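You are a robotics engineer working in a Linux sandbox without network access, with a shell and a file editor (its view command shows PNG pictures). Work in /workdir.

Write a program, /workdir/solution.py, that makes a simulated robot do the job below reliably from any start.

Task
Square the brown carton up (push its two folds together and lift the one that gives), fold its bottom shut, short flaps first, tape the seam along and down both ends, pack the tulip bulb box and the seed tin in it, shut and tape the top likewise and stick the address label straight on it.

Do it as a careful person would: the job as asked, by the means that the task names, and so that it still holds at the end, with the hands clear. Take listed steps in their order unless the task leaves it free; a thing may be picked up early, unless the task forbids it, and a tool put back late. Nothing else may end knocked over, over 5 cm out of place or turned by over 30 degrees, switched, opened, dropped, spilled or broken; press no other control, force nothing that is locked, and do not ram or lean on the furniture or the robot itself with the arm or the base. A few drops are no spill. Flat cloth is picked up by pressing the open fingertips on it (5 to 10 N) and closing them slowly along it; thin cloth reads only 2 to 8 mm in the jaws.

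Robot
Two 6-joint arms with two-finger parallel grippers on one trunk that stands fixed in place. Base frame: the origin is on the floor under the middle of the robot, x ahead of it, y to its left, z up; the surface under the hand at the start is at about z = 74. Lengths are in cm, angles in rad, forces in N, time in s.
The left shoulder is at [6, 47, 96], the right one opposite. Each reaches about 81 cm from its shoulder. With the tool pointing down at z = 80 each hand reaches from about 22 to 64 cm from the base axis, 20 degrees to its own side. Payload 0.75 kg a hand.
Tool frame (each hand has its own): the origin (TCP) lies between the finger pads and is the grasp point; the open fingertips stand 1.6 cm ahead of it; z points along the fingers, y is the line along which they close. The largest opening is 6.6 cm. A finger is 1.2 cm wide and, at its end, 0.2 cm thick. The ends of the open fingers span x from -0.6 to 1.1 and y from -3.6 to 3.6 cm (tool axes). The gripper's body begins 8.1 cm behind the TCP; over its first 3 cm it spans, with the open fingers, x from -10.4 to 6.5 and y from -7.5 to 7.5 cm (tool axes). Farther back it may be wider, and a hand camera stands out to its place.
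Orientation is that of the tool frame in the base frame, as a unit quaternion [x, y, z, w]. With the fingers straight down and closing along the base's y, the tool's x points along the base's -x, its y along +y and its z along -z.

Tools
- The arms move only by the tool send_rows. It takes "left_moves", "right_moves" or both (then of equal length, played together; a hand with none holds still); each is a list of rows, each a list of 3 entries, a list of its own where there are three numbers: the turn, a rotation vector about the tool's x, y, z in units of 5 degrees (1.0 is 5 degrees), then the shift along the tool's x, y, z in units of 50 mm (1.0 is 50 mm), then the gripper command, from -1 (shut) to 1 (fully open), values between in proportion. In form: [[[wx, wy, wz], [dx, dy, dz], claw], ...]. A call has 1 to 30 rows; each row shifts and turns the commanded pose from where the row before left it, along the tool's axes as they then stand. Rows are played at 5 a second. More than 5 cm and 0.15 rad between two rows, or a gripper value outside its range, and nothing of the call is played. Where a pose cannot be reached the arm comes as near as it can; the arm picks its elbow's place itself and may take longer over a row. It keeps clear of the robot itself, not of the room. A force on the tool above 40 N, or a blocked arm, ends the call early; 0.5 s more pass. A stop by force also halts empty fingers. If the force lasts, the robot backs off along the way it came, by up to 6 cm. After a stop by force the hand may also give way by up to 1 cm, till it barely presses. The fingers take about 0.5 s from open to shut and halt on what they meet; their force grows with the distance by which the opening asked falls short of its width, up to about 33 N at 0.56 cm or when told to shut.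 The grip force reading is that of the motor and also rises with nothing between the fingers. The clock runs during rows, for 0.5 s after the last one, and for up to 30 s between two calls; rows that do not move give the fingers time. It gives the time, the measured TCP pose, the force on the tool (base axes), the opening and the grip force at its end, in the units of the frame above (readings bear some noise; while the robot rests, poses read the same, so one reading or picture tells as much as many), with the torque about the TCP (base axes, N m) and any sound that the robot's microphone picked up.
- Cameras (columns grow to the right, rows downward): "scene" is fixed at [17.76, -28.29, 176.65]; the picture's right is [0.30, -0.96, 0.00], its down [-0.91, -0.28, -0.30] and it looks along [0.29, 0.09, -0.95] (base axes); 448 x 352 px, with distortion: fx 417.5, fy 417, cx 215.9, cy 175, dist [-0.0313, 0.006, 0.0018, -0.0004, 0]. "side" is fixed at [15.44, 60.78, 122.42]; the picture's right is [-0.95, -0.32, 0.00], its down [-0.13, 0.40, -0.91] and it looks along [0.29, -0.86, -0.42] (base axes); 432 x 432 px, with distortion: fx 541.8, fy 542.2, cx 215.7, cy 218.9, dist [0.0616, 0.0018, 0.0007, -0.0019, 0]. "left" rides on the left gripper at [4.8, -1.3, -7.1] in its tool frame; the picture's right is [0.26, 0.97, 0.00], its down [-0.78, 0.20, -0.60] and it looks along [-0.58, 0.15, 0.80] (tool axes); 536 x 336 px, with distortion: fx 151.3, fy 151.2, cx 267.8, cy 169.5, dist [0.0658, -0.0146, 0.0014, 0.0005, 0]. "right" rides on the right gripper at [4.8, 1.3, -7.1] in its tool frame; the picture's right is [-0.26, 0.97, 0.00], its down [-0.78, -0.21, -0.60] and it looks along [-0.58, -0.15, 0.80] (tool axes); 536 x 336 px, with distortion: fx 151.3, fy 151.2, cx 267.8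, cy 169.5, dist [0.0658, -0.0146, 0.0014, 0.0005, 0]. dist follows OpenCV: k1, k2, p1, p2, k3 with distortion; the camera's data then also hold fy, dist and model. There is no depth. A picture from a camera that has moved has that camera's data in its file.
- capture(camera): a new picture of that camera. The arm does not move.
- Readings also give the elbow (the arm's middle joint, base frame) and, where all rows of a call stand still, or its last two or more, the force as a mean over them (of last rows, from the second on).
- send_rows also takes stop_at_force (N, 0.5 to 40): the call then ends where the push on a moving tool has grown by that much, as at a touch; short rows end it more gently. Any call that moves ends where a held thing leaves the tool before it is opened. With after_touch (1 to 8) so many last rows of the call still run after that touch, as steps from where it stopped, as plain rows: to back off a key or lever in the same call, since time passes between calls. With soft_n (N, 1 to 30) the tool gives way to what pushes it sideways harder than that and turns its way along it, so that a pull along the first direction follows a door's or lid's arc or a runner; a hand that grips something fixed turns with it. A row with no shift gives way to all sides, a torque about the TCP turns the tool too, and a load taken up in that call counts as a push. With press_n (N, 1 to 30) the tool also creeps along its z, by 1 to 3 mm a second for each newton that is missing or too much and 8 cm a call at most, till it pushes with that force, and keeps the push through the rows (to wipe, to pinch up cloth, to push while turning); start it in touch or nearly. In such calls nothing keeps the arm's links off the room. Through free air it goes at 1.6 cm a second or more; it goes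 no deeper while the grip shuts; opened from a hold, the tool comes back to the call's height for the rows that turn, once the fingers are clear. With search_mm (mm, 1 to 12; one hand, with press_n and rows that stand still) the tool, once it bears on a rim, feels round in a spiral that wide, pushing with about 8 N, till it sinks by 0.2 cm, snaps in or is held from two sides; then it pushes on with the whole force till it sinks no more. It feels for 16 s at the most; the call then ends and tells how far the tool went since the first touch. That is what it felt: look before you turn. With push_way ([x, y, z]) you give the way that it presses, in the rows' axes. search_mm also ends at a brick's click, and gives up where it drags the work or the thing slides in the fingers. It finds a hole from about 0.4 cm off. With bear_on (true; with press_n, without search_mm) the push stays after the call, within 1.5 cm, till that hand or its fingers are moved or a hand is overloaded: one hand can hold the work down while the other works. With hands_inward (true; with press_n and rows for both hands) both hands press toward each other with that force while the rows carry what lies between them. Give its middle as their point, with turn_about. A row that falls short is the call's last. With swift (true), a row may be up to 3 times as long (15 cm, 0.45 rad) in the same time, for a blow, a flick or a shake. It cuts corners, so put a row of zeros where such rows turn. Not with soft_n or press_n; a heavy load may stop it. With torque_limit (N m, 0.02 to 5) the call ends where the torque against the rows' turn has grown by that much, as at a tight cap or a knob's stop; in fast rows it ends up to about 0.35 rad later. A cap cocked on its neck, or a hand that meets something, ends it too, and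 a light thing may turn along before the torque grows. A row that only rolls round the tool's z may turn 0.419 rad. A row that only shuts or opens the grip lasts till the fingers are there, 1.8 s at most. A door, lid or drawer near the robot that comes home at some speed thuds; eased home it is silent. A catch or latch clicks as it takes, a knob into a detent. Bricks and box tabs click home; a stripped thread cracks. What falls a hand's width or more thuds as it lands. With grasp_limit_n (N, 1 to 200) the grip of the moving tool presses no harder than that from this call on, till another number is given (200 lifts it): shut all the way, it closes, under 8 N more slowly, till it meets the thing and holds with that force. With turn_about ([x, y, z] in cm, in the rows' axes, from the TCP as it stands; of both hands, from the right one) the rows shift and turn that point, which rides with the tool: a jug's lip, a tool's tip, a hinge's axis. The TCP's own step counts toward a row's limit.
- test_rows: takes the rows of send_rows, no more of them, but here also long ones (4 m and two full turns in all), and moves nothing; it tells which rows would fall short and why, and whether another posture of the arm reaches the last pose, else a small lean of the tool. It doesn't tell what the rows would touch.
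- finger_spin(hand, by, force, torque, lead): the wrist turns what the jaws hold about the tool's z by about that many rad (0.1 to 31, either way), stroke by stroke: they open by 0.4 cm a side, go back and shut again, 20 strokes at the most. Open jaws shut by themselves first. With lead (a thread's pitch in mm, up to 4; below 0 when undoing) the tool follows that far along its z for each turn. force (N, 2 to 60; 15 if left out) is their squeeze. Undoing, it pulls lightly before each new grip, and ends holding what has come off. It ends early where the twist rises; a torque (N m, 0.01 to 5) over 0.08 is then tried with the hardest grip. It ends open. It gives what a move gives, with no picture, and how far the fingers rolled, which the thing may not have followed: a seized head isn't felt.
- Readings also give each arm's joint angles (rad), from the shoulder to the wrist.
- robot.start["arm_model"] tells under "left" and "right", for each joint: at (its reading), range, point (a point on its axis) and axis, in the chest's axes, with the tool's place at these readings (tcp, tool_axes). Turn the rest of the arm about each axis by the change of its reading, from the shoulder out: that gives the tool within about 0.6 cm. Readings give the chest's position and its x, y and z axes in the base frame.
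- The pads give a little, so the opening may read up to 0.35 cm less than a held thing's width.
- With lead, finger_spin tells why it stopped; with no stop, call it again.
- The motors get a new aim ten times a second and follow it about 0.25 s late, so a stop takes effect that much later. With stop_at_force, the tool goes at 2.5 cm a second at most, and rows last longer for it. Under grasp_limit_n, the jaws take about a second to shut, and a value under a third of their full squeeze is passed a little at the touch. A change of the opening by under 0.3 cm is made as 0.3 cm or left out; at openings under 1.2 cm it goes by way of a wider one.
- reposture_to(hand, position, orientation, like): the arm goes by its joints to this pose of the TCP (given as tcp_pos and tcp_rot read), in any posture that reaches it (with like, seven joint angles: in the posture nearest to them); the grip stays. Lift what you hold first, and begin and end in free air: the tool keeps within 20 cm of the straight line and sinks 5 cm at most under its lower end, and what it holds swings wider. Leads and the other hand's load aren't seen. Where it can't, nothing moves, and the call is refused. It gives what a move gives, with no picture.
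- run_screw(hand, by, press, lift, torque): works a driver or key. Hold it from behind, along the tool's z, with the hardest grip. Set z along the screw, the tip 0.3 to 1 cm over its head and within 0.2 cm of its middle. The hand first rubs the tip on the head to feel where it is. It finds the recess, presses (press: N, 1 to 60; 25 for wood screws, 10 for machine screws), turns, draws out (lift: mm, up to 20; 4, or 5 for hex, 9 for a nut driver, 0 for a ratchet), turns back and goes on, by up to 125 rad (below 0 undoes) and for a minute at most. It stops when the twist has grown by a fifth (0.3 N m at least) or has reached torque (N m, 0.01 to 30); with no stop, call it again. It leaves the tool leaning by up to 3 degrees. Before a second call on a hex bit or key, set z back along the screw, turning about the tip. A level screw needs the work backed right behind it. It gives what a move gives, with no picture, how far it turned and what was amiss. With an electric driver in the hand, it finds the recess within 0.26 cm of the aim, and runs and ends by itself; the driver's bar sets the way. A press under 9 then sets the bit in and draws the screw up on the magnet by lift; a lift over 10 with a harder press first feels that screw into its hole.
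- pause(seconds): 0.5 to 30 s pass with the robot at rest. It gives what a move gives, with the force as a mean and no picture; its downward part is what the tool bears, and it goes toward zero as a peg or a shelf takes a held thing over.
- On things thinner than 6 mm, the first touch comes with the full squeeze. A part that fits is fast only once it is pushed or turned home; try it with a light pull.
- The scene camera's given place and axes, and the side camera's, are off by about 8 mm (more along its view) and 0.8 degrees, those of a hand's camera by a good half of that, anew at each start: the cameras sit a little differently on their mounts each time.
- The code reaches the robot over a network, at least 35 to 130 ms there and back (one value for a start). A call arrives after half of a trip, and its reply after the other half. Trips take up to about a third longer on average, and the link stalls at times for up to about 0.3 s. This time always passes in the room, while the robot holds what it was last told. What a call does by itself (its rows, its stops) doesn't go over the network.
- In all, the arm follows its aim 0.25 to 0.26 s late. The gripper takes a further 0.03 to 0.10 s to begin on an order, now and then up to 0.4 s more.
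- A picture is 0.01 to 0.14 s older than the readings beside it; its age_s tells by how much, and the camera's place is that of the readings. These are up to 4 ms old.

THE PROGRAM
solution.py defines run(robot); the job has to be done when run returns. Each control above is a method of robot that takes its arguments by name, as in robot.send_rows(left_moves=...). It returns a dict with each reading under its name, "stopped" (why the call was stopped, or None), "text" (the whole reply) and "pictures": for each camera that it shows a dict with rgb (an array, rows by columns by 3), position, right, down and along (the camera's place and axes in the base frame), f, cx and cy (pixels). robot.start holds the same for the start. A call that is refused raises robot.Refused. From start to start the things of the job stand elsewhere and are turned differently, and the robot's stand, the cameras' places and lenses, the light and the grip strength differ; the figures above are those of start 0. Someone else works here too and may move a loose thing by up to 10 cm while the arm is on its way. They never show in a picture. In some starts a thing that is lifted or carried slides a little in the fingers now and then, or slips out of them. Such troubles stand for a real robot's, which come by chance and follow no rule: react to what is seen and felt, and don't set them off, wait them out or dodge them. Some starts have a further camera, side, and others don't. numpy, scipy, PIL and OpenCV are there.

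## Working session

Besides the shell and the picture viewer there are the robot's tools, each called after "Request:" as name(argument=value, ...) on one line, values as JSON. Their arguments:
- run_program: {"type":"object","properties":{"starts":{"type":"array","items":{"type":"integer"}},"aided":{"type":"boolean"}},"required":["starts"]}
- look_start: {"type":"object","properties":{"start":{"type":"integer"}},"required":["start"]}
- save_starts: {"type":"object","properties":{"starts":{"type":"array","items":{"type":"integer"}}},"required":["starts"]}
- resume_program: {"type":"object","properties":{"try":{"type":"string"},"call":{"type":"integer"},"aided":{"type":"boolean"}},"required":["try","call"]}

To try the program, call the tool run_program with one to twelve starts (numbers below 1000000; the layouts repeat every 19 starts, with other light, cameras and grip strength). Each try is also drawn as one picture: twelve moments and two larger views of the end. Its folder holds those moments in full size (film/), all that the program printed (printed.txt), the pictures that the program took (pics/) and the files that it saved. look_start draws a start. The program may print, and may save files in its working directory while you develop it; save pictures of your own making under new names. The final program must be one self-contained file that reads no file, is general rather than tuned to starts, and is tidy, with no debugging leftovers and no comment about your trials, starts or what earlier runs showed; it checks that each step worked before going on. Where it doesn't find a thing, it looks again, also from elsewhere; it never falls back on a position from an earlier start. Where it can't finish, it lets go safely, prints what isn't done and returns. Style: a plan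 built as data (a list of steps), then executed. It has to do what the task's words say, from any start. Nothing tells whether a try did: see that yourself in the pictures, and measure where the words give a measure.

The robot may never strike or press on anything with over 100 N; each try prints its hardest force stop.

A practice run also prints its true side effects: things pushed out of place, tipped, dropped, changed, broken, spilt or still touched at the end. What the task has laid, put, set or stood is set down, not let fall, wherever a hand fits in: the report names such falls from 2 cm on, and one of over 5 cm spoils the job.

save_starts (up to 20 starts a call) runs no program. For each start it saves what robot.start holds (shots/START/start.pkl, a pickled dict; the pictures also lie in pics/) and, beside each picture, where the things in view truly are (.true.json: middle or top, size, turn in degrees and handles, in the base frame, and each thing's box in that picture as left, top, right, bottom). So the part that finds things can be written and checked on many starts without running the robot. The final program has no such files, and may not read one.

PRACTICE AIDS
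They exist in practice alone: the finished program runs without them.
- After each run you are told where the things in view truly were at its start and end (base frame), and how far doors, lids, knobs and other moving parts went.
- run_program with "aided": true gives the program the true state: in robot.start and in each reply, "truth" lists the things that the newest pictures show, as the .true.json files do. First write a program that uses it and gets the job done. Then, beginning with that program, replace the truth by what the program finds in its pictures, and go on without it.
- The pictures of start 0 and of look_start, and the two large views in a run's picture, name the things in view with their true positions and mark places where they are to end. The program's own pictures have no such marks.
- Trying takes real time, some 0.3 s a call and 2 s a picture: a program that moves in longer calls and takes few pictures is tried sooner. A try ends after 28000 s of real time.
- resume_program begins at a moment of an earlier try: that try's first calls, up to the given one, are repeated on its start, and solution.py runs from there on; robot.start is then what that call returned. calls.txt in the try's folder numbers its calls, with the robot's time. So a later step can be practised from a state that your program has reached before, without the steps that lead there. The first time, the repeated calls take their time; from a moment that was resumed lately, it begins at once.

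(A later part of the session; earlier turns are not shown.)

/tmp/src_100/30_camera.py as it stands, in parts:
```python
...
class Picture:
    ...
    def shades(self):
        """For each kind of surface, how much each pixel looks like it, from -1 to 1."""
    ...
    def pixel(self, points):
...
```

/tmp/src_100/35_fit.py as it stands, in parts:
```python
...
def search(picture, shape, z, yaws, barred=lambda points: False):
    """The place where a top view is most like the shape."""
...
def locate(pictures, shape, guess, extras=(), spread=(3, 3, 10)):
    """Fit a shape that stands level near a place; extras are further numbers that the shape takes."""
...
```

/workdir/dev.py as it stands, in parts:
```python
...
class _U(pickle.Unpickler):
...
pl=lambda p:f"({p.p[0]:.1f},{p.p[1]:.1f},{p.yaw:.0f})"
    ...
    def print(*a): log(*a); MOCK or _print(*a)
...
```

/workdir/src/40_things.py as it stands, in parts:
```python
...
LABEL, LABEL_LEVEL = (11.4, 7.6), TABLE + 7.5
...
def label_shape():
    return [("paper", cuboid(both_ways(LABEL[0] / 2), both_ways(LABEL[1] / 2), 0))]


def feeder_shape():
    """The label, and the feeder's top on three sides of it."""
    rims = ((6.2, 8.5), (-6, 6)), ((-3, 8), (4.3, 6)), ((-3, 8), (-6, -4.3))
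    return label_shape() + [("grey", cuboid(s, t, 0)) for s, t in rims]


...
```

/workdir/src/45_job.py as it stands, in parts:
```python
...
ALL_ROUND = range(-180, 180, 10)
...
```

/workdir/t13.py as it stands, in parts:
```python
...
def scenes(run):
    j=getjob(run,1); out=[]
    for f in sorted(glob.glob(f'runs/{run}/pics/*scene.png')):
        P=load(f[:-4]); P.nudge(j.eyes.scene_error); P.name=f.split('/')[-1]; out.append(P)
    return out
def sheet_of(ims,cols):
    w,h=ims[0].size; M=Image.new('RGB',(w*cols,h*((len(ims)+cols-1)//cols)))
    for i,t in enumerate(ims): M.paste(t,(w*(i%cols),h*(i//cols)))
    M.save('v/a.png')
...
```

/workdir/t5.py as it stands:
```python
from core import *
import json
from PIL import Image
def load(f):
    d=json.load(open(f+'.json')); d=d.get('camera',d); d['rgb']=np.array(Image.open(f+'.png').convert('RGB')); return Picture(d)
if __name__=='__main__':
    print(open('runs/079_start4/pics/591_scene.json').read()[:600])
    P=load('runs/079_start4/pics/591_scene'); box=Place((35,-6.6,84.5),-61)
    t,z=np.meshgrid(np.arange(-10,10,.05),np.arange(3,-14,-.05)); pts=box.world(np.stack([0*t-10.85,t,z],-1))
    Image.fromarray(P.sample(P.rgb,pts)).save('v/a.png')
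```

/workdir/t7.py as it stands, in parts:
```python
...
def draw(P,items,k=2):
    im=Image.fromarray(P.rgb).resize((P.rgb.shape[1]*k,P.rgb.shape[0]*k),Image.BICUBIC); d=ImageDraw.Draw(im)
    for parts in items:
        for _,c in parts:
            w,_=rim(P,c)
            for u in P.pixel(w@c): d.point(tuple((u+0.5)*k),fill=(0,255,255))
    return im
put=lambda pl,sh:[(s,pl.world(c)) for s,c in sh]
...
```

```bash
cd /workdir && cat t13.py | head -80; cat dev.py; cat mk.py; cat e.py; cat e2.py; ls runs/105_start41; cat ma.sh
```

```text
from t7 import *
from t5 import load
import glob,sys
def getjob(run,ck):
    import io,zlib,pickle
    class U(pickle.Unpickler):
        def persistent_load(s,n): return globals()[n]
    return U(io.BytesIO(zlib.decompress(open(f'runs/{run}/ck_{ck}.bin','rb').read()))).load()
def scenes(run):
    j=getjob(run,1); out=[]
    for f in sorted(glob.glob(f'runs/{run}/pics/*scene.png')):
        P=load(f[:-4]); P.nudge(j.eyes.scene_error); P.name=f.split('/')[-1]; out.append(P)
    return out
def sheet_of(ims,cols):
    w,h=ims[0].size; M=Image.new('RGB',(w*cols,h*((len(ims)+cols-1)//cols)))
    for i,t in enumerate(ims): M.paste(t,(w*(i%cols),h*(i//cols)))
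    M.save('v/a.png')
if __name__=='__main__':
    ims=[]
    for run in ('081_start4','081_start0'):
        P=scenes(run)[3]; print(P.name)
        for a,sp in ((2,1),(28,12)):
            g=search(P,tube_shape(a),TABLE,range(-135,-39,5)); p,x,m=locate([P],tube_shape,g,[a],(3,3,10,sp)); print(pl(g),pl(p),x,m); ims.append(draw(P,[put(p,tube_shape(*x))],2).crop((200,150,800,650)))
    sheet_of(ims,2)
# ---------------- development harness (not part of the final program)
import warnings; warnings.simplefilter("ignore")
import os,pickle,base64,zlib,time,traceback,io
np.set_printoptions(suppress=True,precision=2,linewidth=200)
_print=print
MOCK=bool(os.environ.get('MOCK')); TRACE=set(); LOG=[]
def log(*a,end='\n'): LOG.append(' '.join(map(str,a))+end); MOCK and _print(*a,end=end)
def flush():
    if not MOCK: open('log.txt','w').write(''.join(LOG))
class Proxy:
    def __init__(s,robot,n=0): s.r=robot; s.n=n; s.start=robot.start; s.Refused=robot.Refused; s.truth={}; s.all={}; s.t=0; s.pics=0; s.note(robot.start)
    def note(s,r):
        if isinstance(r.get('truth'),list) and r['truth']: s.truth={t['name']:t for t in r['truth']}; s.all.update(s.truth)
        if 'left_tcp_pos' in r: s.last=r; s.t=r.get('t',0)
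    def __getattr__(s,k):
        if k.startswith('__') or k=='r': raise AttributeError(k)
        def f(**kw):
            s.n+=1
            try: r=getattr(s.r,k)(**kw)
            except s.Refused as e: log('  REFUSED',s.n,k,kw.get('hand'),np.round(s.last[kw['hand']+'_joint angles'],2) if 'hand' in kw else '',np.round(kw.get('like',0),2),e); raise
            s.note(r); s.pics+=k=='capture'
            ex=[l[:200] for l in r.get('text','').split('\n') if l.strip() and 'stops so far' not in l and not l.startswith(('t:','left_','right_','left joints','right joints','chest ','truth','picture'))] if k!='capture' else []
            if ex and not MOCK: log('  [',s.n,ex,']') if 'heard' not in ex[0] or len(ex)>1 else log(ex[0][7:].upper(),end=' ')
            return r
        return f
    def __getstate__(s): return {'n':s.n,'all':s.all,'last':{k:v for k,v in s.last.items() if k!='pictures'}}
Eyes.__getstate__=lambda s:{**s.__dict__,'latest':{}}
class _P(pickle.Pickler):
    def persistent_id(s,o):
        if isinstance(o,(type,type(log))) and globals().get(o.__name__) is o and o.__module__==__name__: return o.__name__
class _U(pickle.Unpickler):
    def persistent_load(s,n): return globals()[n]
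def ck(job,name):
    if not MOCK: f=io.BytesIO(); _P(f).dump(job); open(f'ck_{name}.bin','wb').write(zlib.compress(f.getvalue()))
    log(f'== {name} call {job.rig.robot.n} t {job.rig.robot.t:.0f}'); flush()
def restore(robot):
    job=_U(io.BytesIO(zlib.decompress(base64.b64decode(SAVED)))).load(); old=job.rig.robot.__dict__
    if MOCK: robot.load(old['last'],old['all'],{h:a.sent for h,a in job.rig.arms.items()})
    job.rig.robot=Proxy(robot,old['n']); job.rig.robot.all={**old['all'],**job.rig.robot.all}; job.rig.robot.last=old['last']; job.rig.heard=''; job.__dict__.setdefault('holding',False); job.places.setdefault('gun',job.gun); [a.__dict__.setdefault('unsure',False) for a in job.rig.arms.values()]; return job
def show(job,*hands,tag=''):
    for h in hands:
        a=job.rig.arms[h]; p,t=a.pose,a.target
        log(f' {tag}{h[0]} tip',tip_of(t).round(1),'err',(tip_of(p)-tip_of(t)).round(2),deg(rotvec(p.R@t.R.T)).round(1),'F',a.force.round(0),'w',a.width)
def tbox(T):
    T={k[13:]:v for k,v in T.items() if k.startswith('brown carton')}
    ax=lambda **S:unit(sum(s*vec(*T[n.replace('_',' ')]['axis']) for n,s in S.items() if n.replace('_',' ') in T))
    a=ax(left_wall=-1,right_wall=-1,back_wall=-1)
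    e=ax(front_bottom_flap=-1,back_bottom_flap=1,front_top_flap=1,back_top_flap=-1)
    u=ax(left_bottom_flap=1,right_bottom_flap=-1,left_top_flap=-1,right_top_flap=1)
    c=np.mean([vec(*T[n]['centre'])+d for n,d in (('left wall',10.68*e),('right wall',-10.68*e),('back wall',-7.68*u),('',7.68*u)) if n in T],0)
    e=unit(e-a*(a@e)); return c,np.column_stack([e,a,np.cross(e,a)]),deg(np.arccos(e@u))
def describe(T):
    s=' '.join(f"{n[13:].replace(' wall','W').replace(' bottom flap','B').replace(' top flap','T')}={t['now']:.0f}" for n,t in sorted(T.items()) if "now" in t and (abs(t["now"])>2.5 or "wall" in n) and n[13:] not in ("back wall","right wall"))
    try: c,R,th=tbox(T); s+=f" c={c.round(1)} yaw={wrap(azimuth(R[:,0])+90,180)-90:.0f} ez={R[2,0]:.2f} a={R[:,1].round(2)}"
    except Exception: pass
    return s
def state(job,*cams,tag=''):
    r=job.rig.robot; T={}
    for c in cams or ('scene',): r.truth={}; r.capture(camera=c); T.update(r.truth)
    r.truth=T; log('   ',tag,describe(T)); return T
def gun_pose(job,cam='right'):
    r=job.rig.robot
    if cam: r.capture(camera=cam)
    g=r.all['red tape gun']; P=job.rig.right.pose; h=vec(*g['handles'][0]); d=vec(*g['centre'])-h
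    w=unit(np.cross(d,P.R[:,1])); u=turn(w,-deg(np.arctan2(1.8,9.35)))@unit(d); G=np.column_stack([u,np.cross(w,u),w]); return Pose(P.R.T@(h-P.p),P.R.T@G)
pl=lambda p:f"({p.p[0]:.1f},{p.p[1]:.1f},{p.yaw:.0f})"
def report(job,name,place,extras,match,picture):
    r=job.rig.robot; T=r.truth; s=f"   see {name} {pl(place) if place else ''} {np.round(extras,1) if len(extras) else ''} m={match:.2f} #{r.n}"
    try:
        if name=='held': h=gun_pose(job,None); s+=f" true {deg(np.arctan2(h.R[0,0],h.R[2,0])):.1f} {(h.R.T@h.p).round(1)} roller err {(held_pose(*extras).p+held_pose(*extras).R@ROLLER-h.p-h.R@ROLLER).round(1)}"
        elif 'carton' in name:
            s+=' | '+describe(T); w=T['brown carton']
            if name[0]=='l': s+=f" front err {(place.at(LONG)-w['centre'])[:2].round(1)} {wrap(place.yaw-w['yaw'],90):.1f}"
            else: l=place.local(vec(*w['centre'])); s+=f" wall {l.round(1)} {wrap(place.yaw-w['yaw'],180):.1f}"
        else:
            t=T[{'label':'address label','tape gun':'red tape gun'}.get(name,name)]; c=t['handles'][0] if name=='tape gun' else t['centre']
            s+=f" err {(place.p-c)[:2].round(1)} {wrap(place.yaw-t['yaw'],90):.0f}"
    except Exception as e: pass
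    log(s)
Job.report=report
def trace(job,k,*a):
    arm=job.rig.right; box=job.box; r=job.rig.robot
    if k=='step':
        if a[0]>FIRST: ck(job,str(a[0])); globals()['FIRST']=a[0]
        log('##',a[0],PLAN[a[0]].what)
        if MOCK: r.r.step=a[0]
        return
    if k=='places': log('   places',{n:pl(p) for n,p in job.places.items()},'from',pl(job.flat),'leaflet',[(pl(b.place),b.half.round()) for b in job.leaflet[:1]]); return
    if k in('misfit','floor','az','pinch'): log('  ',k,*[np.round(x,1 if k!='misfit' else 0) for x in a]); return
    if MOCK: return
    if k=='hands': show(job,*HANDS); return
    aided=bool(r.all) and k in TRACE
    if k=='roller':
        f=lambda P:box.local(P.p+P.R@arm.lever).round(1); s=''
        if aided: h=gun_pose(job); P=arm.pose; G=box.R.T@P.R@h.R; s=f"true {box.local(P.p+P.R@(h.p+h.R@ROLLER)).round(1)} lean {deg(np.arctan2(G[0,0],-G[2,0])):.0f}"
        log('  ',f(arm.target),f(arm.pose),(box.R.T@arm.force).round(),arm.width,s,'Mz',round(-100*arm.pose.R[:,2]@r.last['right_moment']))
        if 'slide' in TRACE:
            L=job.rig.left; r.truth={}; r.capture(camera='scene'); T=r.truth; s=''
            try: c,R,th=tbox(T); s=f"box {box.local(c).round(1)} yaw {wrap(azimuth(R[:,0])-box.yaw,180):.0f} ez {R[2,0]:.2f} "+' '.join(f"{n[13]}{n.split()[-2][0].upper()}{t['now']:.0f}" for n,t in sorted(T.items()) if 'flap' in n and 'now' in t)
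            except Exception: pass
            log('        L',box.local(tip_of(L.pose)).round(1),(box.R.T@L.force).round(),s)
            job.rolls=getattr(job,'rolls',0)+1
            if job.rolls==globals().get('ROLLS'): raise KeyError('enough')
        return
    if k=='item': show(job,'left')
    if not aided: return
    if k in('box','tube'): show(job,*HANDS); state(job,'scene')
    if k=='label': r.capture(camera='scene'); l=r.all['address label']; log('   label',box.local(vec(*l['centre'])).round(1),round(wrap(l['yaw']+90-box.yaw)),l['tilt'],l['foot_top_z'])
    if k=='item': r.capture(camera='left'); t=r.all[a[0].name]; log('    item',t['centre'],t['yaw'],t['tilt'],box and box.local(vec(*t['centre'])).round(1))
    if k=='gun': r.capture(camera='right'); g=r.all['red tape gun']; log('  gun',g['handles'][0],g['yaw'],g['tilt'],g['foot_top_z']); show(job,'right')
Job.trace=trace

def go(robot,first=0,last=99,job=None):
    global print
    job=job or (restore(robot) if 'SAVED' in globals() else Job(Proxy(robot))); globals()['JOB']=job
    if MOCK: robot.job=job
    def print(*a): log(*a); MOCK or _print(*a)
    try:
        globals()['FIRST']=first
        n=carry_out(job,PLAN[:last],first)
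        if n<len(PLAN[:last]): print('GAVE UP at',n)
        else: ck(job,str(n))
    except Exception as e:
        if MOCK: raise
        print('CRASH',repr(e)[:200]); log(traceback.format_exc())
    flush(); return job
DATA=[]
def _note(s,r,hands,o=Rig.note):
    if not MOCK and not r['stopped']:
        for h in hands:
            a=s.arms[h]; q=np.delete(r[h+'_joint angles'],2)*JOINT_SIGN[h]; c=inverse(h,a.sent,q)
            if c is not None: DATA.append(np.r_[FIRST,s.robot.n,h=='right',q,c,a.goal,r[h+'_ft_force'],r[h+'_moment'],a.push,a.lever,a.weight*a.centre])
    return o(s,r,hands)
Rig.note=_note
_flush=flush
def flush():
    _flush()
    if not MOCK: np.save('data.npy',np.array(DATA))
# mk.py EXP [N... | RUN:CK] : build solution.py from src/*.py + dev.py + EXP; dry-run it
import sys,glob,base64,subprocess,os
s=''.join(open(f).read() for f in sorted(glob.glob('src/[0-8]*.py')))+open('dev.py').read(); a=sys.argv[2:]
if a and ':' in a[0]:
    r,c=a[0].split(':'); d=(glob.glob(f'runs/{r}') or glob.glob(f'runs/{int(r):03d}_*'))[0]
    s+=f"SAVED={base64.b64encode(open(f'{d}/ck_{c}.bin','rb').read())!r}\n"
    print(os.path.basename(d),[l for l in open(d+'/log.txt') if f'== {c} ' in l][-1:]); a=[str(int(d.split('start')[-1])%19)]
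open('solution.py','w').write(s+open(sys.argv[1]).read())
if a: subprocess.run(['python3','mock2.py',*a])
TRACE={'tube','box','gun','label','roller'}
def run(robot):
    go(robot)
TRACE={'tube','box'}
def both(job,tag):
    b=job.box; r=job.rig.robot; r.truth={}; r.capture(camera='scene'); T=r.truth; s=''
    try: c,R,th=tbox(T); s=f"box {b.local(c).round(1)} yaw {wrap(azimuth(R[:,0])-b.yaw,180):.0f} tilt {deg(b.R.T@R[:,1])[:2].round()} th {th:.0f} "+' '.join(f"{n[13]}{n.split()[-2][0].upper()}{t['now']:.0f}" for n,t in sorted(T.items()) if 'flap' in n and 'now' in t and abs(t['now'])>2)
    except Exception: pass
    log(tag,*[f"{b.local(tip_of(a.pose)).round(1)} F{(-b.R.T@a.force).round()}" for a in job.rig.arms.values()],job.rig.right.width,job.rig.right.squeeze,s)
def fold_far_flap(job):
    rig, box = job.rig, job.box
    rig.move(left=[at_far_flap(box, 0, off, back) for off, back in ((2.5, 12), (2.5, 3), (2, 0))], grip={"left": 1})
    rig.settle("left")
    rig.move(left=at_far_flap(box, 0)); both(job,0)
    for angle in (7,14,20,30,40,50,60,70,80,90):
        rig.move(left=at_far_flap(box, angle), step=0.7, push={"left": -9*min(1,angle/20) * box.way(0, cos(angle), sin(angle))}); both(job,angle)
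def run(robot):
    go(robot,0,10)
calls.txt
ck_1.bin
ck_10.bin
ck_11.bin
ck_12.bin
ck_13.bin
ck_14.bin
ck_15.bin
ck_16.bin
ck_17.bin
ck_18.bin
ck_19.bin
ck_2.bin
ck_20.bin
ck_21.bin
ck_22.bin
ck_23.bin
ck_24.bin
ck_25.bin
ck_26.bin
ck_3.bin
ck_4.bin
ck_5.bin
ck_6.bin
ck_7.bin
ck_8.bin
ck_9.bin
data.npy
film
film.png
log.txt
pics
printed.txt
solution.py
#!/bin/bash
export OMP_NUM_THREADS=1 OPENBLAS_NUM_THREADS=1
python3 mock2.py 0 1 2 3 4 5 6 7 8 9 > /tmp/m1.txt 2>&1 &
python3 mock2.py 10 11 12 13 14 15 16 17 18 > /tmp/m2.txt 2>&1; wait; cat /tmp/m1.txt /tmp/m2.txt | sed "s/'//g; s/leaflet \[.*\]))\]//; s/calls //; s/rows //"
```

```bash
cd /workdir && python3 -c "
from PIL import Image
import glob
ims=[]
for s in (41,44,46):
    f=glob.glob(f'runs/105_start{s}/*.png')[0]
    im=Image.open(f); print(f, im.size)
    ims.append(im.crop((0,600,im.size[0],im.size[1])))
W=ims[0].size[0]; H=sum(i.size[1] for i in ims)
o=Image.new('RGB',(W,H)); y=0
for i in ims: o.paste(i,(0,y)); y+=i.size[1]
o.save('v/a.png'); print(o.size)
"
```

```text
runs/105_start41/film.png (1280, 1000)
runs/105_start44/film.png (1280, 1000)
runs/105_start46/film.png (1280, 1000)
(1280, 1200)
```

View /workdir/v/a.png

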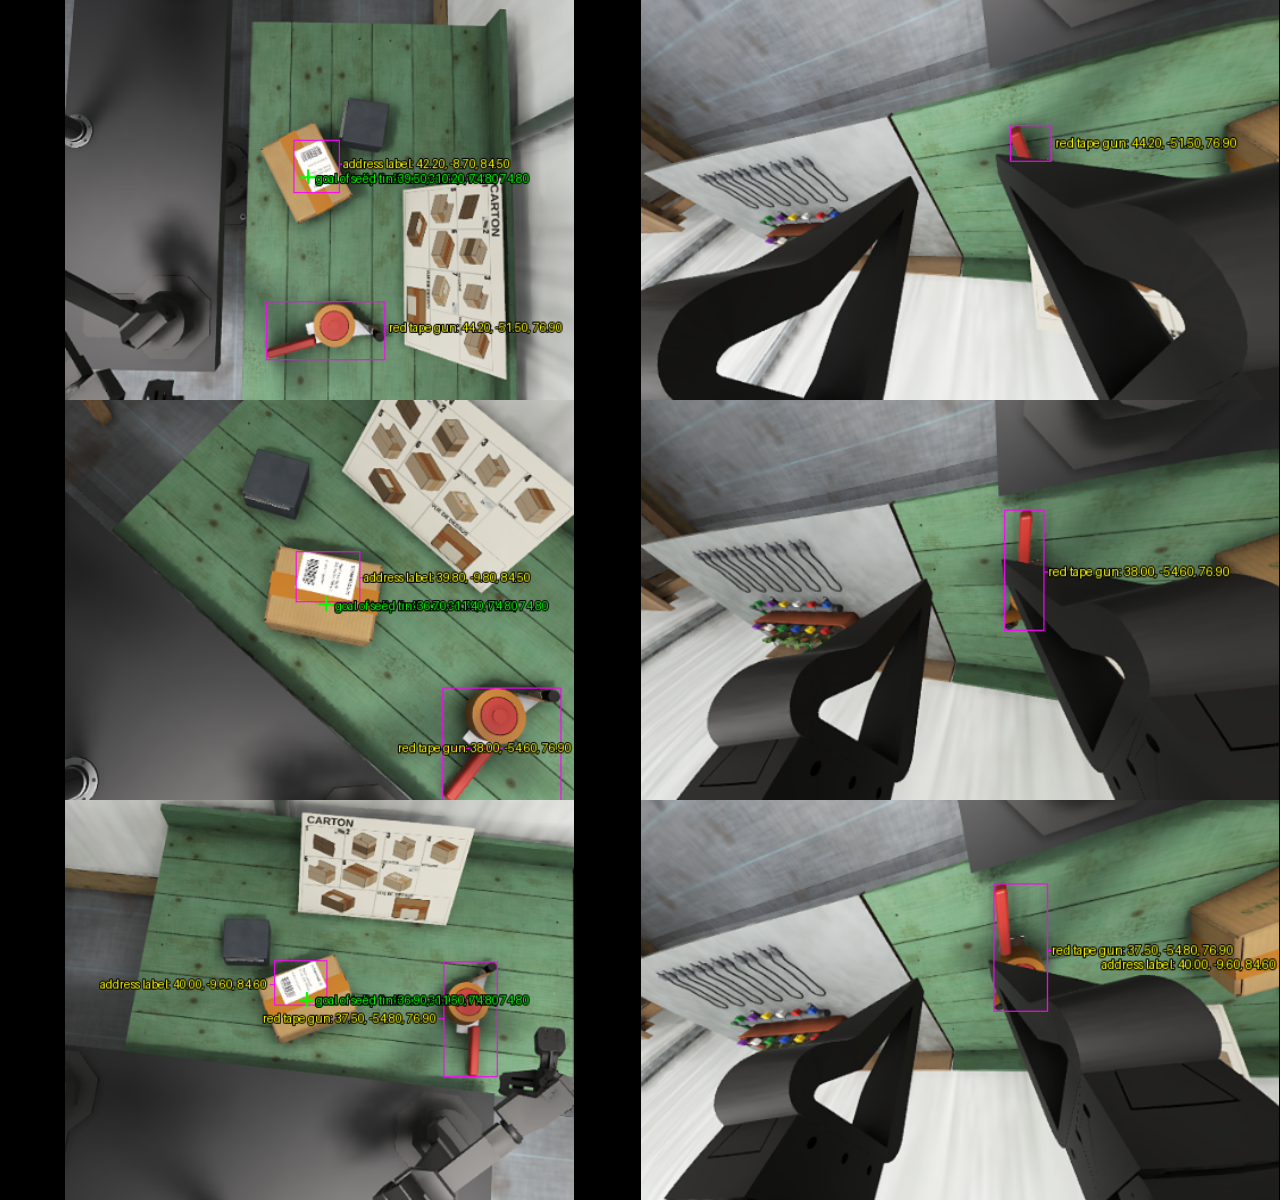

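```bash
cd /workdir && cat src/30_camera.py | sed -n 1,130p; cat t7.py | head -40; cat runs/105_start49/log.txt | cut -c1-200; ls runs/105_start49/pics | grep png
```

```text
# ---------------------------------------------------------------- pictures and calibration

CELL = 0.25  # cell size of top views
SURVEY = {  # joint angles that show each hand camera the table in many ways
    "left": [(-1.0, 0.35, 1.6, 0.6, 0.7, -1.85), (-0.78, 0.35, 1.4, -0.1, 1.2, -0.85),
             (-1.0, 0.7, 1.05, -0.8, 0.6, -0.7), (-0.9, 0.25, 1.6, -0.05, 1.0, 0.2),
             (-0.45, 0.05, 1.95, -0.85, 1.05, 0.9), (-1.1, 0.45, 1.25, 0.05, 1.3, 1.4),
             (-0.76, 0.3, 1.5, -0.1, 1.15, 2.1), (-0.8, 0.4, 1.35, -0.75, 0.7, 2.6)],
    "right": [(0.15, -0.24, 2.17, 0.0, 1.17, -1.9), (0.8, -0.05, 1.95, -0.1, 1.05, -1.2),
              (0.5, 0.05, 2.05, 0.85, 0.9, -0.1), (0.65, -0.05, 2.1, -0.45, 0.9, 0.5),
              (-0.05, -0.2, 2.3, 1.25, 1.4, 0.85), (-0.3, -0.2, 2.25, 1.05, 1.0, 1.4),
              (0.9, 0.5, 1.1, -0.2, 1.4, 1.65), (0.7, 0.1, 1.6, 0.0, 1.35, 2.3)]}


class Picture:
    """A picture with its camera's place."""

    covered = True  # whether the grey arms may hide something in it

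    def __init__(self, data):
        self.rgb = np.asarray(data["rgb"])
        self.log = np.log(self.rgb.astype(np.float32) + 12)
        self.p = vec(*data["position"])
        self.R = frame(vec(*data["along"]), vec(*data["right"]))
        self.K = np.array([[data["f"], 0, data["cx"]], [0, data.get("fy", data["f"]), data["cy"]], [0, 0, 1]])
        self.dist = vec(*data.get("dist", [0] * 5))

    @cached_property
    def tints(self):
        """Red over green, green over blue and brightness, with the table as the measure of the light."""
        green = is_green(self.log)
        log = self.log - (np.median(self.log[green], 0) if green.mean() > 0.01 else vec(4.55, 4.82, 4.57))
        return log[..., 0] - log[..., 1] - 0.27, log[..., 1] - log[..., 2] + 0.25, log.mean(-1)

    @cached_property
    def shades(self):
        """For each kind of surface, how much each pixel looks like it, from -1 to 1."""
        warm, yellow, light = self.tints

        def shade(*terms):
            return np.clip(np.min(terms, 0), -1, 1).astype(np.float32)

        colourless = shade((warm + 0.13) / 0.1, (0.16 - warm) / 0.08, (0.21 - yellow) / 0.1)
        pale = shade(colourless, (light - 0.05) / 0.25)
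        return {"card": shade((warm + 0.02) / 0.15, (yellow - 0.18) / 0.12),
                "lit card": shade((warm + 0.02) / 0.15, (light - 0.05) / 0.3),
                "red": shade((warm - 0.35) / 0.2, (0.36 - yellow) / 0.2),
                "grey": shade((warm + 0.16) / 0.06, (0.12 - warm) / 0.06, (0.13 - yellow) / 0.06, (0.05 - light) / 0.15),
                "metal": shade(colourless, (light + 0.12) / 0.2), "pale": pale, "paper": pale}

    def nudge(self, by):
        self.p, self.R = self.p + by[:3], rot(by[3:]) @ self.R

    def pixel(self, points):
        local = (np.asarray(points) - self.p) @ self.R
        x, y = np.moveaxis(local[..., :2] / np.maximum(local[..., 2:], 1e-3), -1, 0)
        k1, k2, p1, p2, k3 = self.dist
        r = np.minimum(x * x + y * y, 4.5)
        gain = 1 + r * (k1 + r * (k2 + r * k3))
        bent = [x * gain + 2 * p1 * x * y + p2 * (r + 2 * x * x), y * gain + p1 * (r + 2 * y * y) + 2 * p2 * x * y]
        return np.stack(bent, -1) * np.diag(self.K)[:2] + self.K[:2, 2]

    def ray(self, pixels):
        pixels = np.asarray(pixels, float)
        flat = cv2.undistortPoints(pixels.reshape(-1, 1, 2), self.K, self.dist).reshape(pixels.shape)
        return np.concatenate([flat, np.ones_like(flat[..., :1])], -1) @ self.R.T

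    def ground(self, pixels, z):
        """Where the rays through these pixels meet height z."""
        ray = self.ray(pixels)
        return self.p + ray * (z - self.p[2]) / ray[..., 2:]

    def sample(self, image, points):
        """The image's values at a two-dimensional array of points."""
        where = np.clip(self.pixel(points), -9, 2000).astype(np.float32)
        return cv2.remap(image, where[..., 0], where[..., 1], cv2.INTER_LINEAR)


def floor_grid(z=TABLE, cell=CELL):
    x, y = np.meshgrid(np.arange(85, 10, -cell), np.arange(50, -85, -cell), indexing="ij")
    return np.stack([x, y, np.full_like(x, z)], -1)


def morph(mask, operation, radius):
    size = 2 * int(radius) + 1
    disk = cv2.getStructuringElement(cv2.MORPH_ELLIPSE, (size, size))
    return cv2.morphologyEx(mask.astype(np.uint8), operation, disk) > 0


def largest(mask):
    labels, count = ndimage.label(mask)
    return labels == 1 + np.argmax(np.bincount(labels.ravel())[1:]) if count else mask


def blur(image, sigma):
    return cv2.GaussianBlur(image.astype(np.float32), (0, 0), sigma)


def is_green(log):
    return (log[..., 1] - log[..., 0] > 0.13) & (log[..., 1] - log[..., 2] > 0.05)


def is_brown(log):
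    warmth = log[..., 0] - log[..., 1]
    return (warmth > 0.08) & (warmth < 0.45) & (log[..., 1] - log[..., 2] > 0.2)


def table_map(scene):
    """Points on the table and the flat carton, and which of them are that."""
    points = floor_grid()
    log = scene.sample(scene.log, points)
    card = morph(largest(morph(is_brown(log), cv2.MORPH_OPEN, 4)), cv2.MORPH_CLOSE, 8)
    wood = largest(morph(is_green(log), cv2.MORPH_CLOSE, 2))
    points[..., 2] += blur(morph(card, cv2.MORPH_DILATE, 1), 2)
    return points, morph(morph(wood | card, cv2.MORPH_CLOSE, 3), cv2.MORPH_ERODE, 4)


def drift(points, camera):
    """How what is seen at points of a level plane drifts as the camera shifts and turns."""
    ray = points - camera
    move = np.concatenate([np.broadcast_to(np.eye(3), (len(ray), 3, 3)), np.cross(np.eye(3), ray[:, None])], 1)
    return move[..., :2] - ray[:, None, :2] * move[..., 2:] / ray[:, None, 2:]


def mismatch(scene, picture, flat, points, usable, scale):
    """Normal equations, in both cameras' poses, of the difference between their top views."""
    ray = points - picture.p
    near = norm(ray, axis=-1)
from lay3 import *
from PIL import Image,ImageDraw
import time
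def draw(P,items,k=2):
    im=Image.fromarray(P.rgb).resize((P.rgb.shape[1]*k,P.rgb.shape[0]*k),Image.BICUBIC); d=ImageDraw.Draw(im)
    for parts in items:
        for _,c in parts:
            w,_=rim(P,c)
            for u in P.pixel(w@c): d.point(tuple((u+0.5)*k),fill=(0,255,255))
    return im
put=lambda pl,sh:[(s,pl.world(c)) for s,c in sh]
if __name__=='__main__':
  for n in range(19):
    s,T,L=layout(n); P=Picture(s['pictures']['scene']); t0=time.time(); out=[]
    def rep(k,pl,m,tp,ty,per): out.append(f"{k} {m:.2f} {(pl.p-tp)[:2].round(1)} {wrap(pl.yaw-ty,per):.0f}")
    pl,x,m=locate([P],tube_shape,search(P,tube_shape(2),TABLE,range(-140,-39,5)),(2,),(3,3,10,0.5)); rep('flat',pl,m,L.p,L.yaw,360)
    sh=label_shape()+[('grey',cuboid((6.2,8.5),(-6,6),0)),('grey',cuboid((-3,8),(4.3,6),0)),('grey',cuboid((-3,8),(-6,-4.3),0))]
    lb,x,m=locate([P],label_shape,search(P,sh,LABEL_LEVEL,range(-180,180,10))); t=T['address label']; rep('lab',lb,m,vec(*t['centre']),t['yaw']+90,360); av=[Block(lb,(-7,9),(-7,7),(-9,1))]
    for it in (TULIPS,TIN):
        pl,x,m=locate([P],lambda:item_shape(it),search(P,item_shape(it),TABLE,range(0,180,10) if it.oblong else [0],av)); t=T[it.name]; rep(it.name[:3],pl,m,vec(*t['centre']),t['yaw'] if it.oblong else pl.yaw,180); av.append(Block(pl,(-8,8),(-4,4),(0,7)))
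    pl,x,m=locate([P],gun_shape,search(P,gun_shape()[:2],GUN_LEVEL,range(-180,180,10)))
    if 'red tape gun' in T: t=T['red tape gun']; rep('gun',pl,m,vec(*t['handles'][0]),t['yaw'],360)
    else: out.append(f'gun {m:.2f} yaw {pl.yaw:.0f}')
    print(n,' | '.join(out))
  print(time.time()-t0)
## 0 calibrate the arms
   misfit [ 1.  0.  5.  2.  1.  0.  1.  7.  1.  6.  2.  5.  1.  1.  1. 10.]
== 1 call 56 t 87
## 1 find the things
   see label (49.5,-3.4,-0)  m=0.51 #57 err [0.5 0.1] -0
   see label (49.9,-3.5,1)  m=0.47 #63 err [0.9 0. ] 1
   see label (49.0,-3.4,1)  m=0.52 #67 err [0.  0.1] 1
Trouble with 'find the things': the label is not to be seen
## 1 find the things
   see label (49.5,-3.4,-0)  m=0.51 #71 err [0.5 0.1] -0
   see label (49.9,-3.5,1)  m=0.47 #77 err [ 0.9 -0. ] 1
   see label (49.0,-3.4,1)  m=0.59 #81 err [-0.   0.1] 1
Trouble with 'find the things': the label is not to be seen
GAVE UP at 1
000_left.png
000_right.png
000_scene.png
000_side.png
006_scene.png
009_left.png
013_left.png
016_left.png
020_left.png
023_left.png
027_left.png
030_left.png
034_left.png
037_scene.png
040_right.png
044_right.png
048_right.png
051_right.png
055_right.png
058_right.png
062_right.png
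065_right.png
068_scene.png
072_left.png
078_right.png
084_scene.png
088_left.png
094_right.png
```

```bash
cd /workdir && cat core.py | head -20; cat > t31.py <<'E'
from t13 import *
P=scenes('105_start49')[3]
g=search(P,feeder_shape(),LABEL_LEVEL,ALL_ROUND); p,x,m=locate([P],label_shape,g); print(pl(p),m)
c=P.pixel(p.p).astype(int); k=8
box=((c[0]-45)*k,(c[1]-45)*k,(c[0]+45)*k,(c[1]+45)*k)
a=draw(P,[put(p,label_shape())],k).crop(box)
sh=Image.fromarray(((P.shades['paper']+1)*127).astype(np.uint8)).resize((P.rgb.shape[1]*k,P.rgb.shape[0]*k),Image.NEAREST).convert('RGB').crop(box)
sheet_of([a,sh],2)
w,y,l=P.tints
print(np.round(w[c[1]-3:c[1]+3,c[0]-20:c[0]+20:3],2));print(np.round(y[c[1]-3:c[1]+3,c[0]-20:c[0]+20:3],2));print(np.round(l[c[1]-3:c[1]+3,c[0]-20:c[0]+20:3],2)); print(P.rgb[c[1],c[0]-20:c[0]+20:3])
E
python3 t31.py
```

```text
import glob as _g
exec(''.join(open(f).read() for f in sorted(_g.glob('/workdir/src/[0-8]*.py')))+open('/workdir/dev.py').read())
(49.5,-3.4,-0) 0.5094339622641509
[[-0.24 -0.22 -0.08 -0.06  0.01  0.01  0.01  0.02  0.    0.01  0.01 -0.01 -0.05 -0.08]
 [-0.26 -0.23 -0.04 -0.05  0.01  0.    0.01  0.01  0.01  0.01  0.01 -0.01 -0.08 -0.08]
 [-0.27 -0.26 -0.06 -0.05  0.01  0.01  0.01  0.01  0.01 -0.    0.01 -0.02 -0.08 -0.05]
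 [-0.26 -0.25 -0.05 -0.03  0.01  0.01  0.01  0.02  0.01  0.    0.01 -0.02 -0.04 -0.05]
 [-0.25 -0.25 -0.08 -0.02  0.01  0.01  0.01  0.01  0.02  0.01  0.01 -0.03 -0.07 -0.07]
 [-0.27 -0.23 -0.08 -0.03  0.01  0.02  0.02  0.01  0.01  0.01  0.01 -0.02 -0.1  -0.09]]
[[ 0.22  0.25 -0.04 -0.06  0.02  0.02  0.01  0.01  0.02  0.02  0.01 -0.03 -0.09 -0.04]
 [ 0.24  0.23 -0.06 -0.06  0.01  0.02  0.01  0.02  0.02  0.02  0.01 -0.02 -0.06 -0.02]
 [ 0.26  0.21 -0.06 -0.03  0.01  0.01  0.01  0.02  0.02  0.02  0.01 -0.04 -0.08 -0.05]
 [ 0.25  0.2  -0.08 -0.03  0.01  0.01  0.01  0.01  0.01  0.01  0.01 -0.06 -0.08 -0.04]
 [ 0.24  0.19 -0.06 -0.04  0.01  0.01  0.01  0.01  0.01  0.01  0.01 -0.06 -0.08 -0.02]
 [ 0.24  0.16 -0.05 -0.03  0.01  0.01  0.01  0.01  0.01  0.01  0.01 -0.05 -0.08  0.01]]
[[-0.19 -0.64 -0.32 -0.24  0.87  0.86  0.89  0.8   0.81  0.84  0.88  0.13 -0.27 -0.44]
 [-0.16 -0.49 -0.32 -0.2   0.88  0.82  0.87  0.74  0.73  0.82  0.87 -0.04 -0.25 -0.38]
 [-0.2  -0.42 -0.32 -0.1   0.89  0.86  0.89  0.83  0.81  0.83  0.88 -0.05 -0.29 -0.44]
 [-0.14 -0.35 -0.29 -0.03  0.9   0.89  0.9   0.9   0.89  0.88  0.9  -0.05 -0.3  -0.46]
 [-0.11 -0.32 -0.25 -0.02  0.9   0.9   0.9   0.89  0.91  0.9   0.9  -0.07 -0.29 -0.51]
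 [-0.12 -0.25 -0.27 -0.02  0.85  0.85  0.89  0.88  0.91  0.9   0.91 -0.1  -0.29 -0.54]]
[[ 69  96  73]
 [ 53  74  59]
 [ 60  66  73]
 [ 84  90  94]
 [242 246 244]
 [240 243 242]
 [243 247 245]
 [243 245 243]
 [241 245 244]
 [237 243 242]
 [241 246 245]
 [ 82  86  93]
 [ 60  65  72]
 [ 50  55  58]]
```

View /workdir/v/a.png

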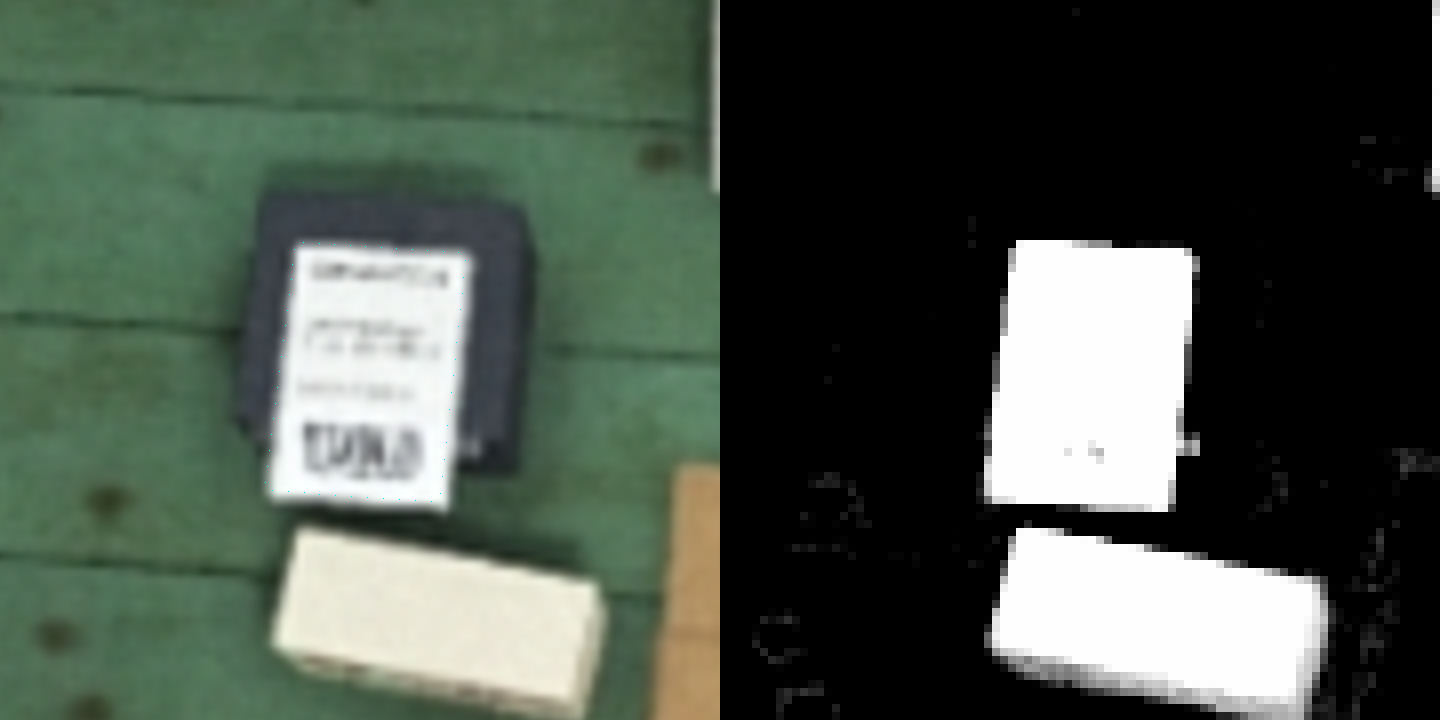

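Request:
save_starts(starts=[200,201,202,203,204,205,206,207,208,209,210,211,212,213,214,215,216,217,218,219])

```text
shots/200: start.pkl, pics/000_scene.true.json, pics/000_right.true.json, pics/000_left.true.json, pics/000_side.true.json
shots/201: start.pkl, pics/000_scene.true.json, pics/000_right.true.json, pics/000_left.true.json, pics/000_side.true.json
shots/202: start.pkl, pics/000_scene.true.json, pics/000_right.true.json, pics/000_left.true.json, pics/000_side.true.json
shots/203: start.pkl, pics/000_scene.true.json, pics/000_right.true.json, pics/000_left.true.json, pics/000_side.true.json
shots/204: start.pkl, pics/000_scene.true.json, pics/000_right.true.json, pics/000_left.true.json, pics/000_side.true.json
shots/205: start.pkl, pics/000_scene.true.json, pics/000_right.true.json, pics/000_left.true.json, pics/000_side.true.json
shots/206: start.pkl, pics/000_scene.true.json, pics/000_right.true.json, pics/000_left.true.json, pics/000_side.true.json
shots/207: start.pkl, pics/000_scene.true.json, pics/000_right.true.json, pics/000_left.true.json, pics/000_side.true.json
shots/208: start.pkl, pics/000_scene.true.json, pics/000_right.true.json, pics/000_left.true.json, pics/000_side.true.json
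shots/209: start.pkl, pics/000_scene.true.json, pics/000_right.true.json, pics/000_left.true.json, pics/000_side.true.json
shots/210: start.pkl, pics/000_scene.true.json, pics/000_right.true.json, pics/000_left.true.json, pics/000_side.true.json
shots/211: start.pkl, pics/000_scene.true.json, pics/000_right.true.json, pics/000_left.true.json, pics/000_side.true.json
shots/212: start.pkl, pics/000_scene.true.json, pics/000_right.true.json, pics/000_left.true.json, pics/000_side.true.json
shots/213: start.pkl, pics/000_scene.true.json, pics/000_right.true.json, pics/000_left.true.json, pics/000_side.true.json
shots/214: start.pkl, pics/000_scene.true.json, pics/000_right.true.json, pics/000_left.true.json, pics/000_side.true.json
shots/215: start.pkl, pics/000_scene.true.json, pics/000_right.true.json, pics/000_left.true.json, pics/000_side.true.json
shots/216: start.pkl, pics/000_scene.true.json, pics/000_right.true.json, pics/000_left.true.json, pics/000_side.true.json
shots/217: start.pkl, pics/000_scene.true.json, pics/000_right.true.json, pics/000_left.true.json, pics/000_side.true.json
shots/218: start.pkl, pics/000_scene.true.json, pics/000_right.true.json, pics/000_left.true.json, pics/000_side.true.json
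shots/219: start.pkl, pics/000_scene.true.json, pics/000_right.true.json, pics/000_left.true.json, pics/000_side.true.json
```

```bash
cd /workdir && cat lay3.py | head -30; sed -n 130,260p src/30_camera.py
```

```text
from core import *
import pickle,json
def layout(n):
    s=pickle.load(open(f'shots/{n}/start.pkl','rb')); T={}
    import glob
    for f in sorted(glob.glob(f'shots/{n}/pics/*.true.json')): T.update({t['name']:t for t in json.load(open(f))['things']})
    if 'brown carton left wall' in T:
        t=T['brown carton left wall']; yaw=azimuth(vec(*t['axis']))+90; L=vec(*t['centre'][:2],TABLE)-7.68*heading(yaw)
    else:
        t=T['brown carton back wall']; yaw=azimuth(vec(*t['axis']))+90; L=vec(*t['centre'][:2],TABLE)-26*heading(yaw)
    return s,T,Place(L,wrap(yaw))
if __name__=='__main__':
  for n in range(19):
    s,T,L=layout(n); P=Picture(s['pictures']['scene']); pts=floor_grid(); g=largest(morph(is_green(P.sample(P.log,pts)),cv2.MORPH_CLOSE,3))
    gp=pts[g]; edge=np.percentile(gp[(gp[:,1]>-60)&(gp[:,1]<20),0],0.5); left=np.percentile(gp[gp[:,0]<55,1],99.7)
    f=T['address label']; F=Place(f['centre'],f['yaw']+90).moved(2.6); cs=F.world(np.array([[i*x,j*6,0] for i,x in ((1,5.9),(-1,5.9)) for j in (1,-1)]))
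    c=lambda k:(np.round(T[k]['centre'][:2]).astype(int).tolist(),round(wrap(T[k]['yaw'],180))) if k in T else None
    d=L.p-SHOULDER['left']
    print(n,'edge',round(edge),'left',round(left),'L',L.p[:2].round().astype(int),round(L.yaw),'r',round(norm(d[:2])),'az',round(azimuth(d)),'feed',F.p[:2].round().astype(int),round(F.yaw),'loc',L.local(F.p)[:2].round().astype(int),'tul',c('tulip bulb box'),'tin',c('seed tin')[0],'gun',c('red tape gun'))
    near = norm(ray, axis=-1)
    seen = (usable & (picture.sample(flat, points) > 0.9) & (-ray[..., 2] > 0.33 * near)).astype(np.float32)
    if seen.sum() * CELL**2 < 300:
        return None
    crop = ndimage.find_objects(seen.astype(int))[0]
    points, seen, shrink = points[crop], seen[crop], max(1, int(scale / CELL / 1.2))

    def small(image):
        size = (image.shape[1] // shrink, image.shape[0] // shrink)
        return cv2.resize(image.astype(np.float32), size, interpolation=cv2.INTER_AREA)

    weight, cells = small(seen), small(points)
    cell, inside = abs(cells[0, 0, 0] - cells[1, 0, 0]), weight > 0.9

    def features(source):
        log = small(source.sample(source.log, points) * seen[..., None])
        hue, light, wide = (blur(layer, k * scale / cell) / np.maximum(blur(weight, k * scale / cell), 1e-3) for
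                            layer, k in ((log[..., 0] - log[..., 1], 1), (log.mean(-1), 1), (log.mean(-1), 3)))
        return np.stack([hue, light - wide], -1)

    ours, theirs = features(picture), features(scene)
    slope = -np.stack(np.gradient((ours + theirs) / 2, axis=(0, 1)), -1)[inside] / cell
    ours, theirs, cells = ours[inside], theirs[inside], cells[inside].astype(float)
    error = ours - theirs * np.clip((ours.std(0) + 0.01) / (theirs.std(0) + 0.01), 0.7, 1.4)
    error -= np.median(error, 0)
    J = np.einsum("nfk,npk->nfp", slope, np.concatenate([drift(cells, picture.p), -drift(cells, scene.p)], 1))
    noise = np.maximum(1.5 * np.median(np.abs(error), 0), 0.008) + 0.25 * scale * norm(slope, axis=-1)
    trust = np.minimum(1, 30 / small(near[crop])[inside])[:, None] * cell / max(scale, 0.5)
    weighted = (J * (trust**2 / 30 / (noise**2 + 0.25 * error**2))[..., None]).reshape(-1, 12)
    return weighted.T @ J.reshape(-1, 12), weighted.T @ error.ravel(), np.corrcoef(ours[:, 0], theirs[:, 0])[0, 1]


def register(scene, picture, points, usable):
    """Move a hand picture's camera till its top view matches the scene's; give the fit's weights."""
    soft = blur(picture.log, 0.7)
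    flat = morph(morph(is_green(soft) | is_brown(soft), cv2.MORPH_CLOSE, 2), cv2.MORPH_ERODE, 1).astype(np.float32)
    given, prior = Pose(picture.p, picture.R), np.diag(vec(1.5, 1.5, 1.5, 0.1, 0.1, 0.1) ** -2)
    for scale in (2.5, 1.2, 0.6, 0.3):
        for gain in (1.5, 1.5, 1.5, 1, 1):
            found = mismatch(scene, picture, flat, points, usable, scale)
            if found is None:
                return None
            H, slope, likeness = found
            moved = np.r_[picture.p - given.p, rotvec(picture.R @ given.R.T)]
            picture.nudge(gain * np.linalg.solve(H[:6, :6] + prior, slope[:6] - prior @ moved))
    return H if likeness > 0.8 else None


class Eyes:
    """Takes pictures and knows where the cameras truly are."""

    def __init__(self, rig):
        self.rig = rig
        self.scene_error = np.zeros(6)
        self.mounts, self.latest = {}, {}
        for hand, arm in rig.arms.items():
            picture, tool = Picture(rig.robot.start["pictures"][hand]), forward(hand, arm.q)
            self.mounts[hand] = Pose(tool.R.T @ (picture.p - tool.p), tool.R.T @ picture.R)

    def capture(self, camera):
        return Picture(self.rig.robot.capture(camera=camera)["pictures"][camera])

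    def joints(self, hand, picture):
        """The joint readings that go with a hand picture."""
        R = picture.R @ self.mounts[hand].R.T
        return inverse(hand, Pose(picture.p - R @ self.mounts[hand].p, R), self.rig.arms[hand].q)

    def camera(self, arm, q):
        tool, mount = arm.true(q), self.mounts[arm.hand]
        R = tool.R @ mount.R
        return Pose(tool.p + tool.R @ mount.p + R @ arm.mount[:3], R @ rot(arm.mount[3:]))

    def look(self, camera="scene"):
        """A picture with its camera's true place; the same one till an arm has moved."""
        moves, picture = self.latest.get(camera, (None, None))
        if moves == self.rig.moves:
            return picture
        picture = self.capture(camera)
        self.latest[camera] = self.rig.moves, picture
        if camera == "scene":
            picture.nudge(self.scene_error)
            picture.covered = not all(arm.parked for arm in self.rig.arms.values())
        else:
            picture.p, picture.R = self.camera(self.rig.arms[camera], self.joints(camera, picture))
        return picture

    def survey(self, hand):
        """Find the hand camera's place, as the scene camera has it, in many postures."""
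        scene, shots = self.capture("scene"), []
        for q in SURVEY[hand]:
            self.rig.swing(**{hand: vec(*q)})
            self.rig.stay(hand, rows=2)
            picture = self.capture(hand)
            shots.append((picture, self.joints(hand, picture)))
        self.rig.swing(**{hand: PARK[hand]})
        points, usable = table_map(scene)
        fits = [(picture, q, register(scene, picture, points, usable)) for picture, q in shots]
        return [(hand, q, Pose(picture.p, picture.R), H) for picture, q, H in fits if H is not None]

    def calibrate(self, views):
        """Fit the joints' offsets and the cameras' errors to surveyed views; give each view's misfit."""
        spread = np.r_[0.5, 0.5, 0.8, rad([0.5] * 3), np.tile(
            np.r_[rad([1.2, 0.4, 0.4, 3, 2, 2]), [0.15] * 3, 0.35, 0.35, 0.6, rad([0.35] * 3)], 2)]
        slack = np.diag(vec(0.1, 0.1, 0.1, 0.002, 0.002, 0.002) ** 2)
        terms = [(np.linalg.solve(H[:6, :6], H[:6, 6:]),
                  np.linalg.cholesky(np.linalg.inv(np.linalg.inv(H[:6, :6]) + slack)).T) for *_, H in views]

        def errors(x):
            self.scene_error, *parts = np.split(x * spread, [6, 12, 15, 21, 27, 30])
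            for i, arm in enumerate(self.rig.arms.values()):
                arm.offset, arm.base, arm.mount = parts[3 * i:3 * i + 3]
            found = []
            for (hand, q, seen, _), (coupling, weight) in zip(views, terms):
                model = self.camera(self.rig.arms[hand], q)
                error = np.r_[model.p - seen.p, rotvec(model.R @ seen.R.T)]
                found.append(weight @ (error + coupling @ self.scene_error))
            return np.array(found)

        x, trust = np.zeros(len(spread)), np.ones((len(views), 1))
        for _ in range(4):
            x = least_squares(lambda v: np.r_[(trust * errors(v)).ravel(), v], x, method="lm", xtol=1e-3).x
            misfit = (errors(x) ** 2).sum(1)
            trust = (1 + misfit[:, None] / 20) ** -0.5
        return misfit
```

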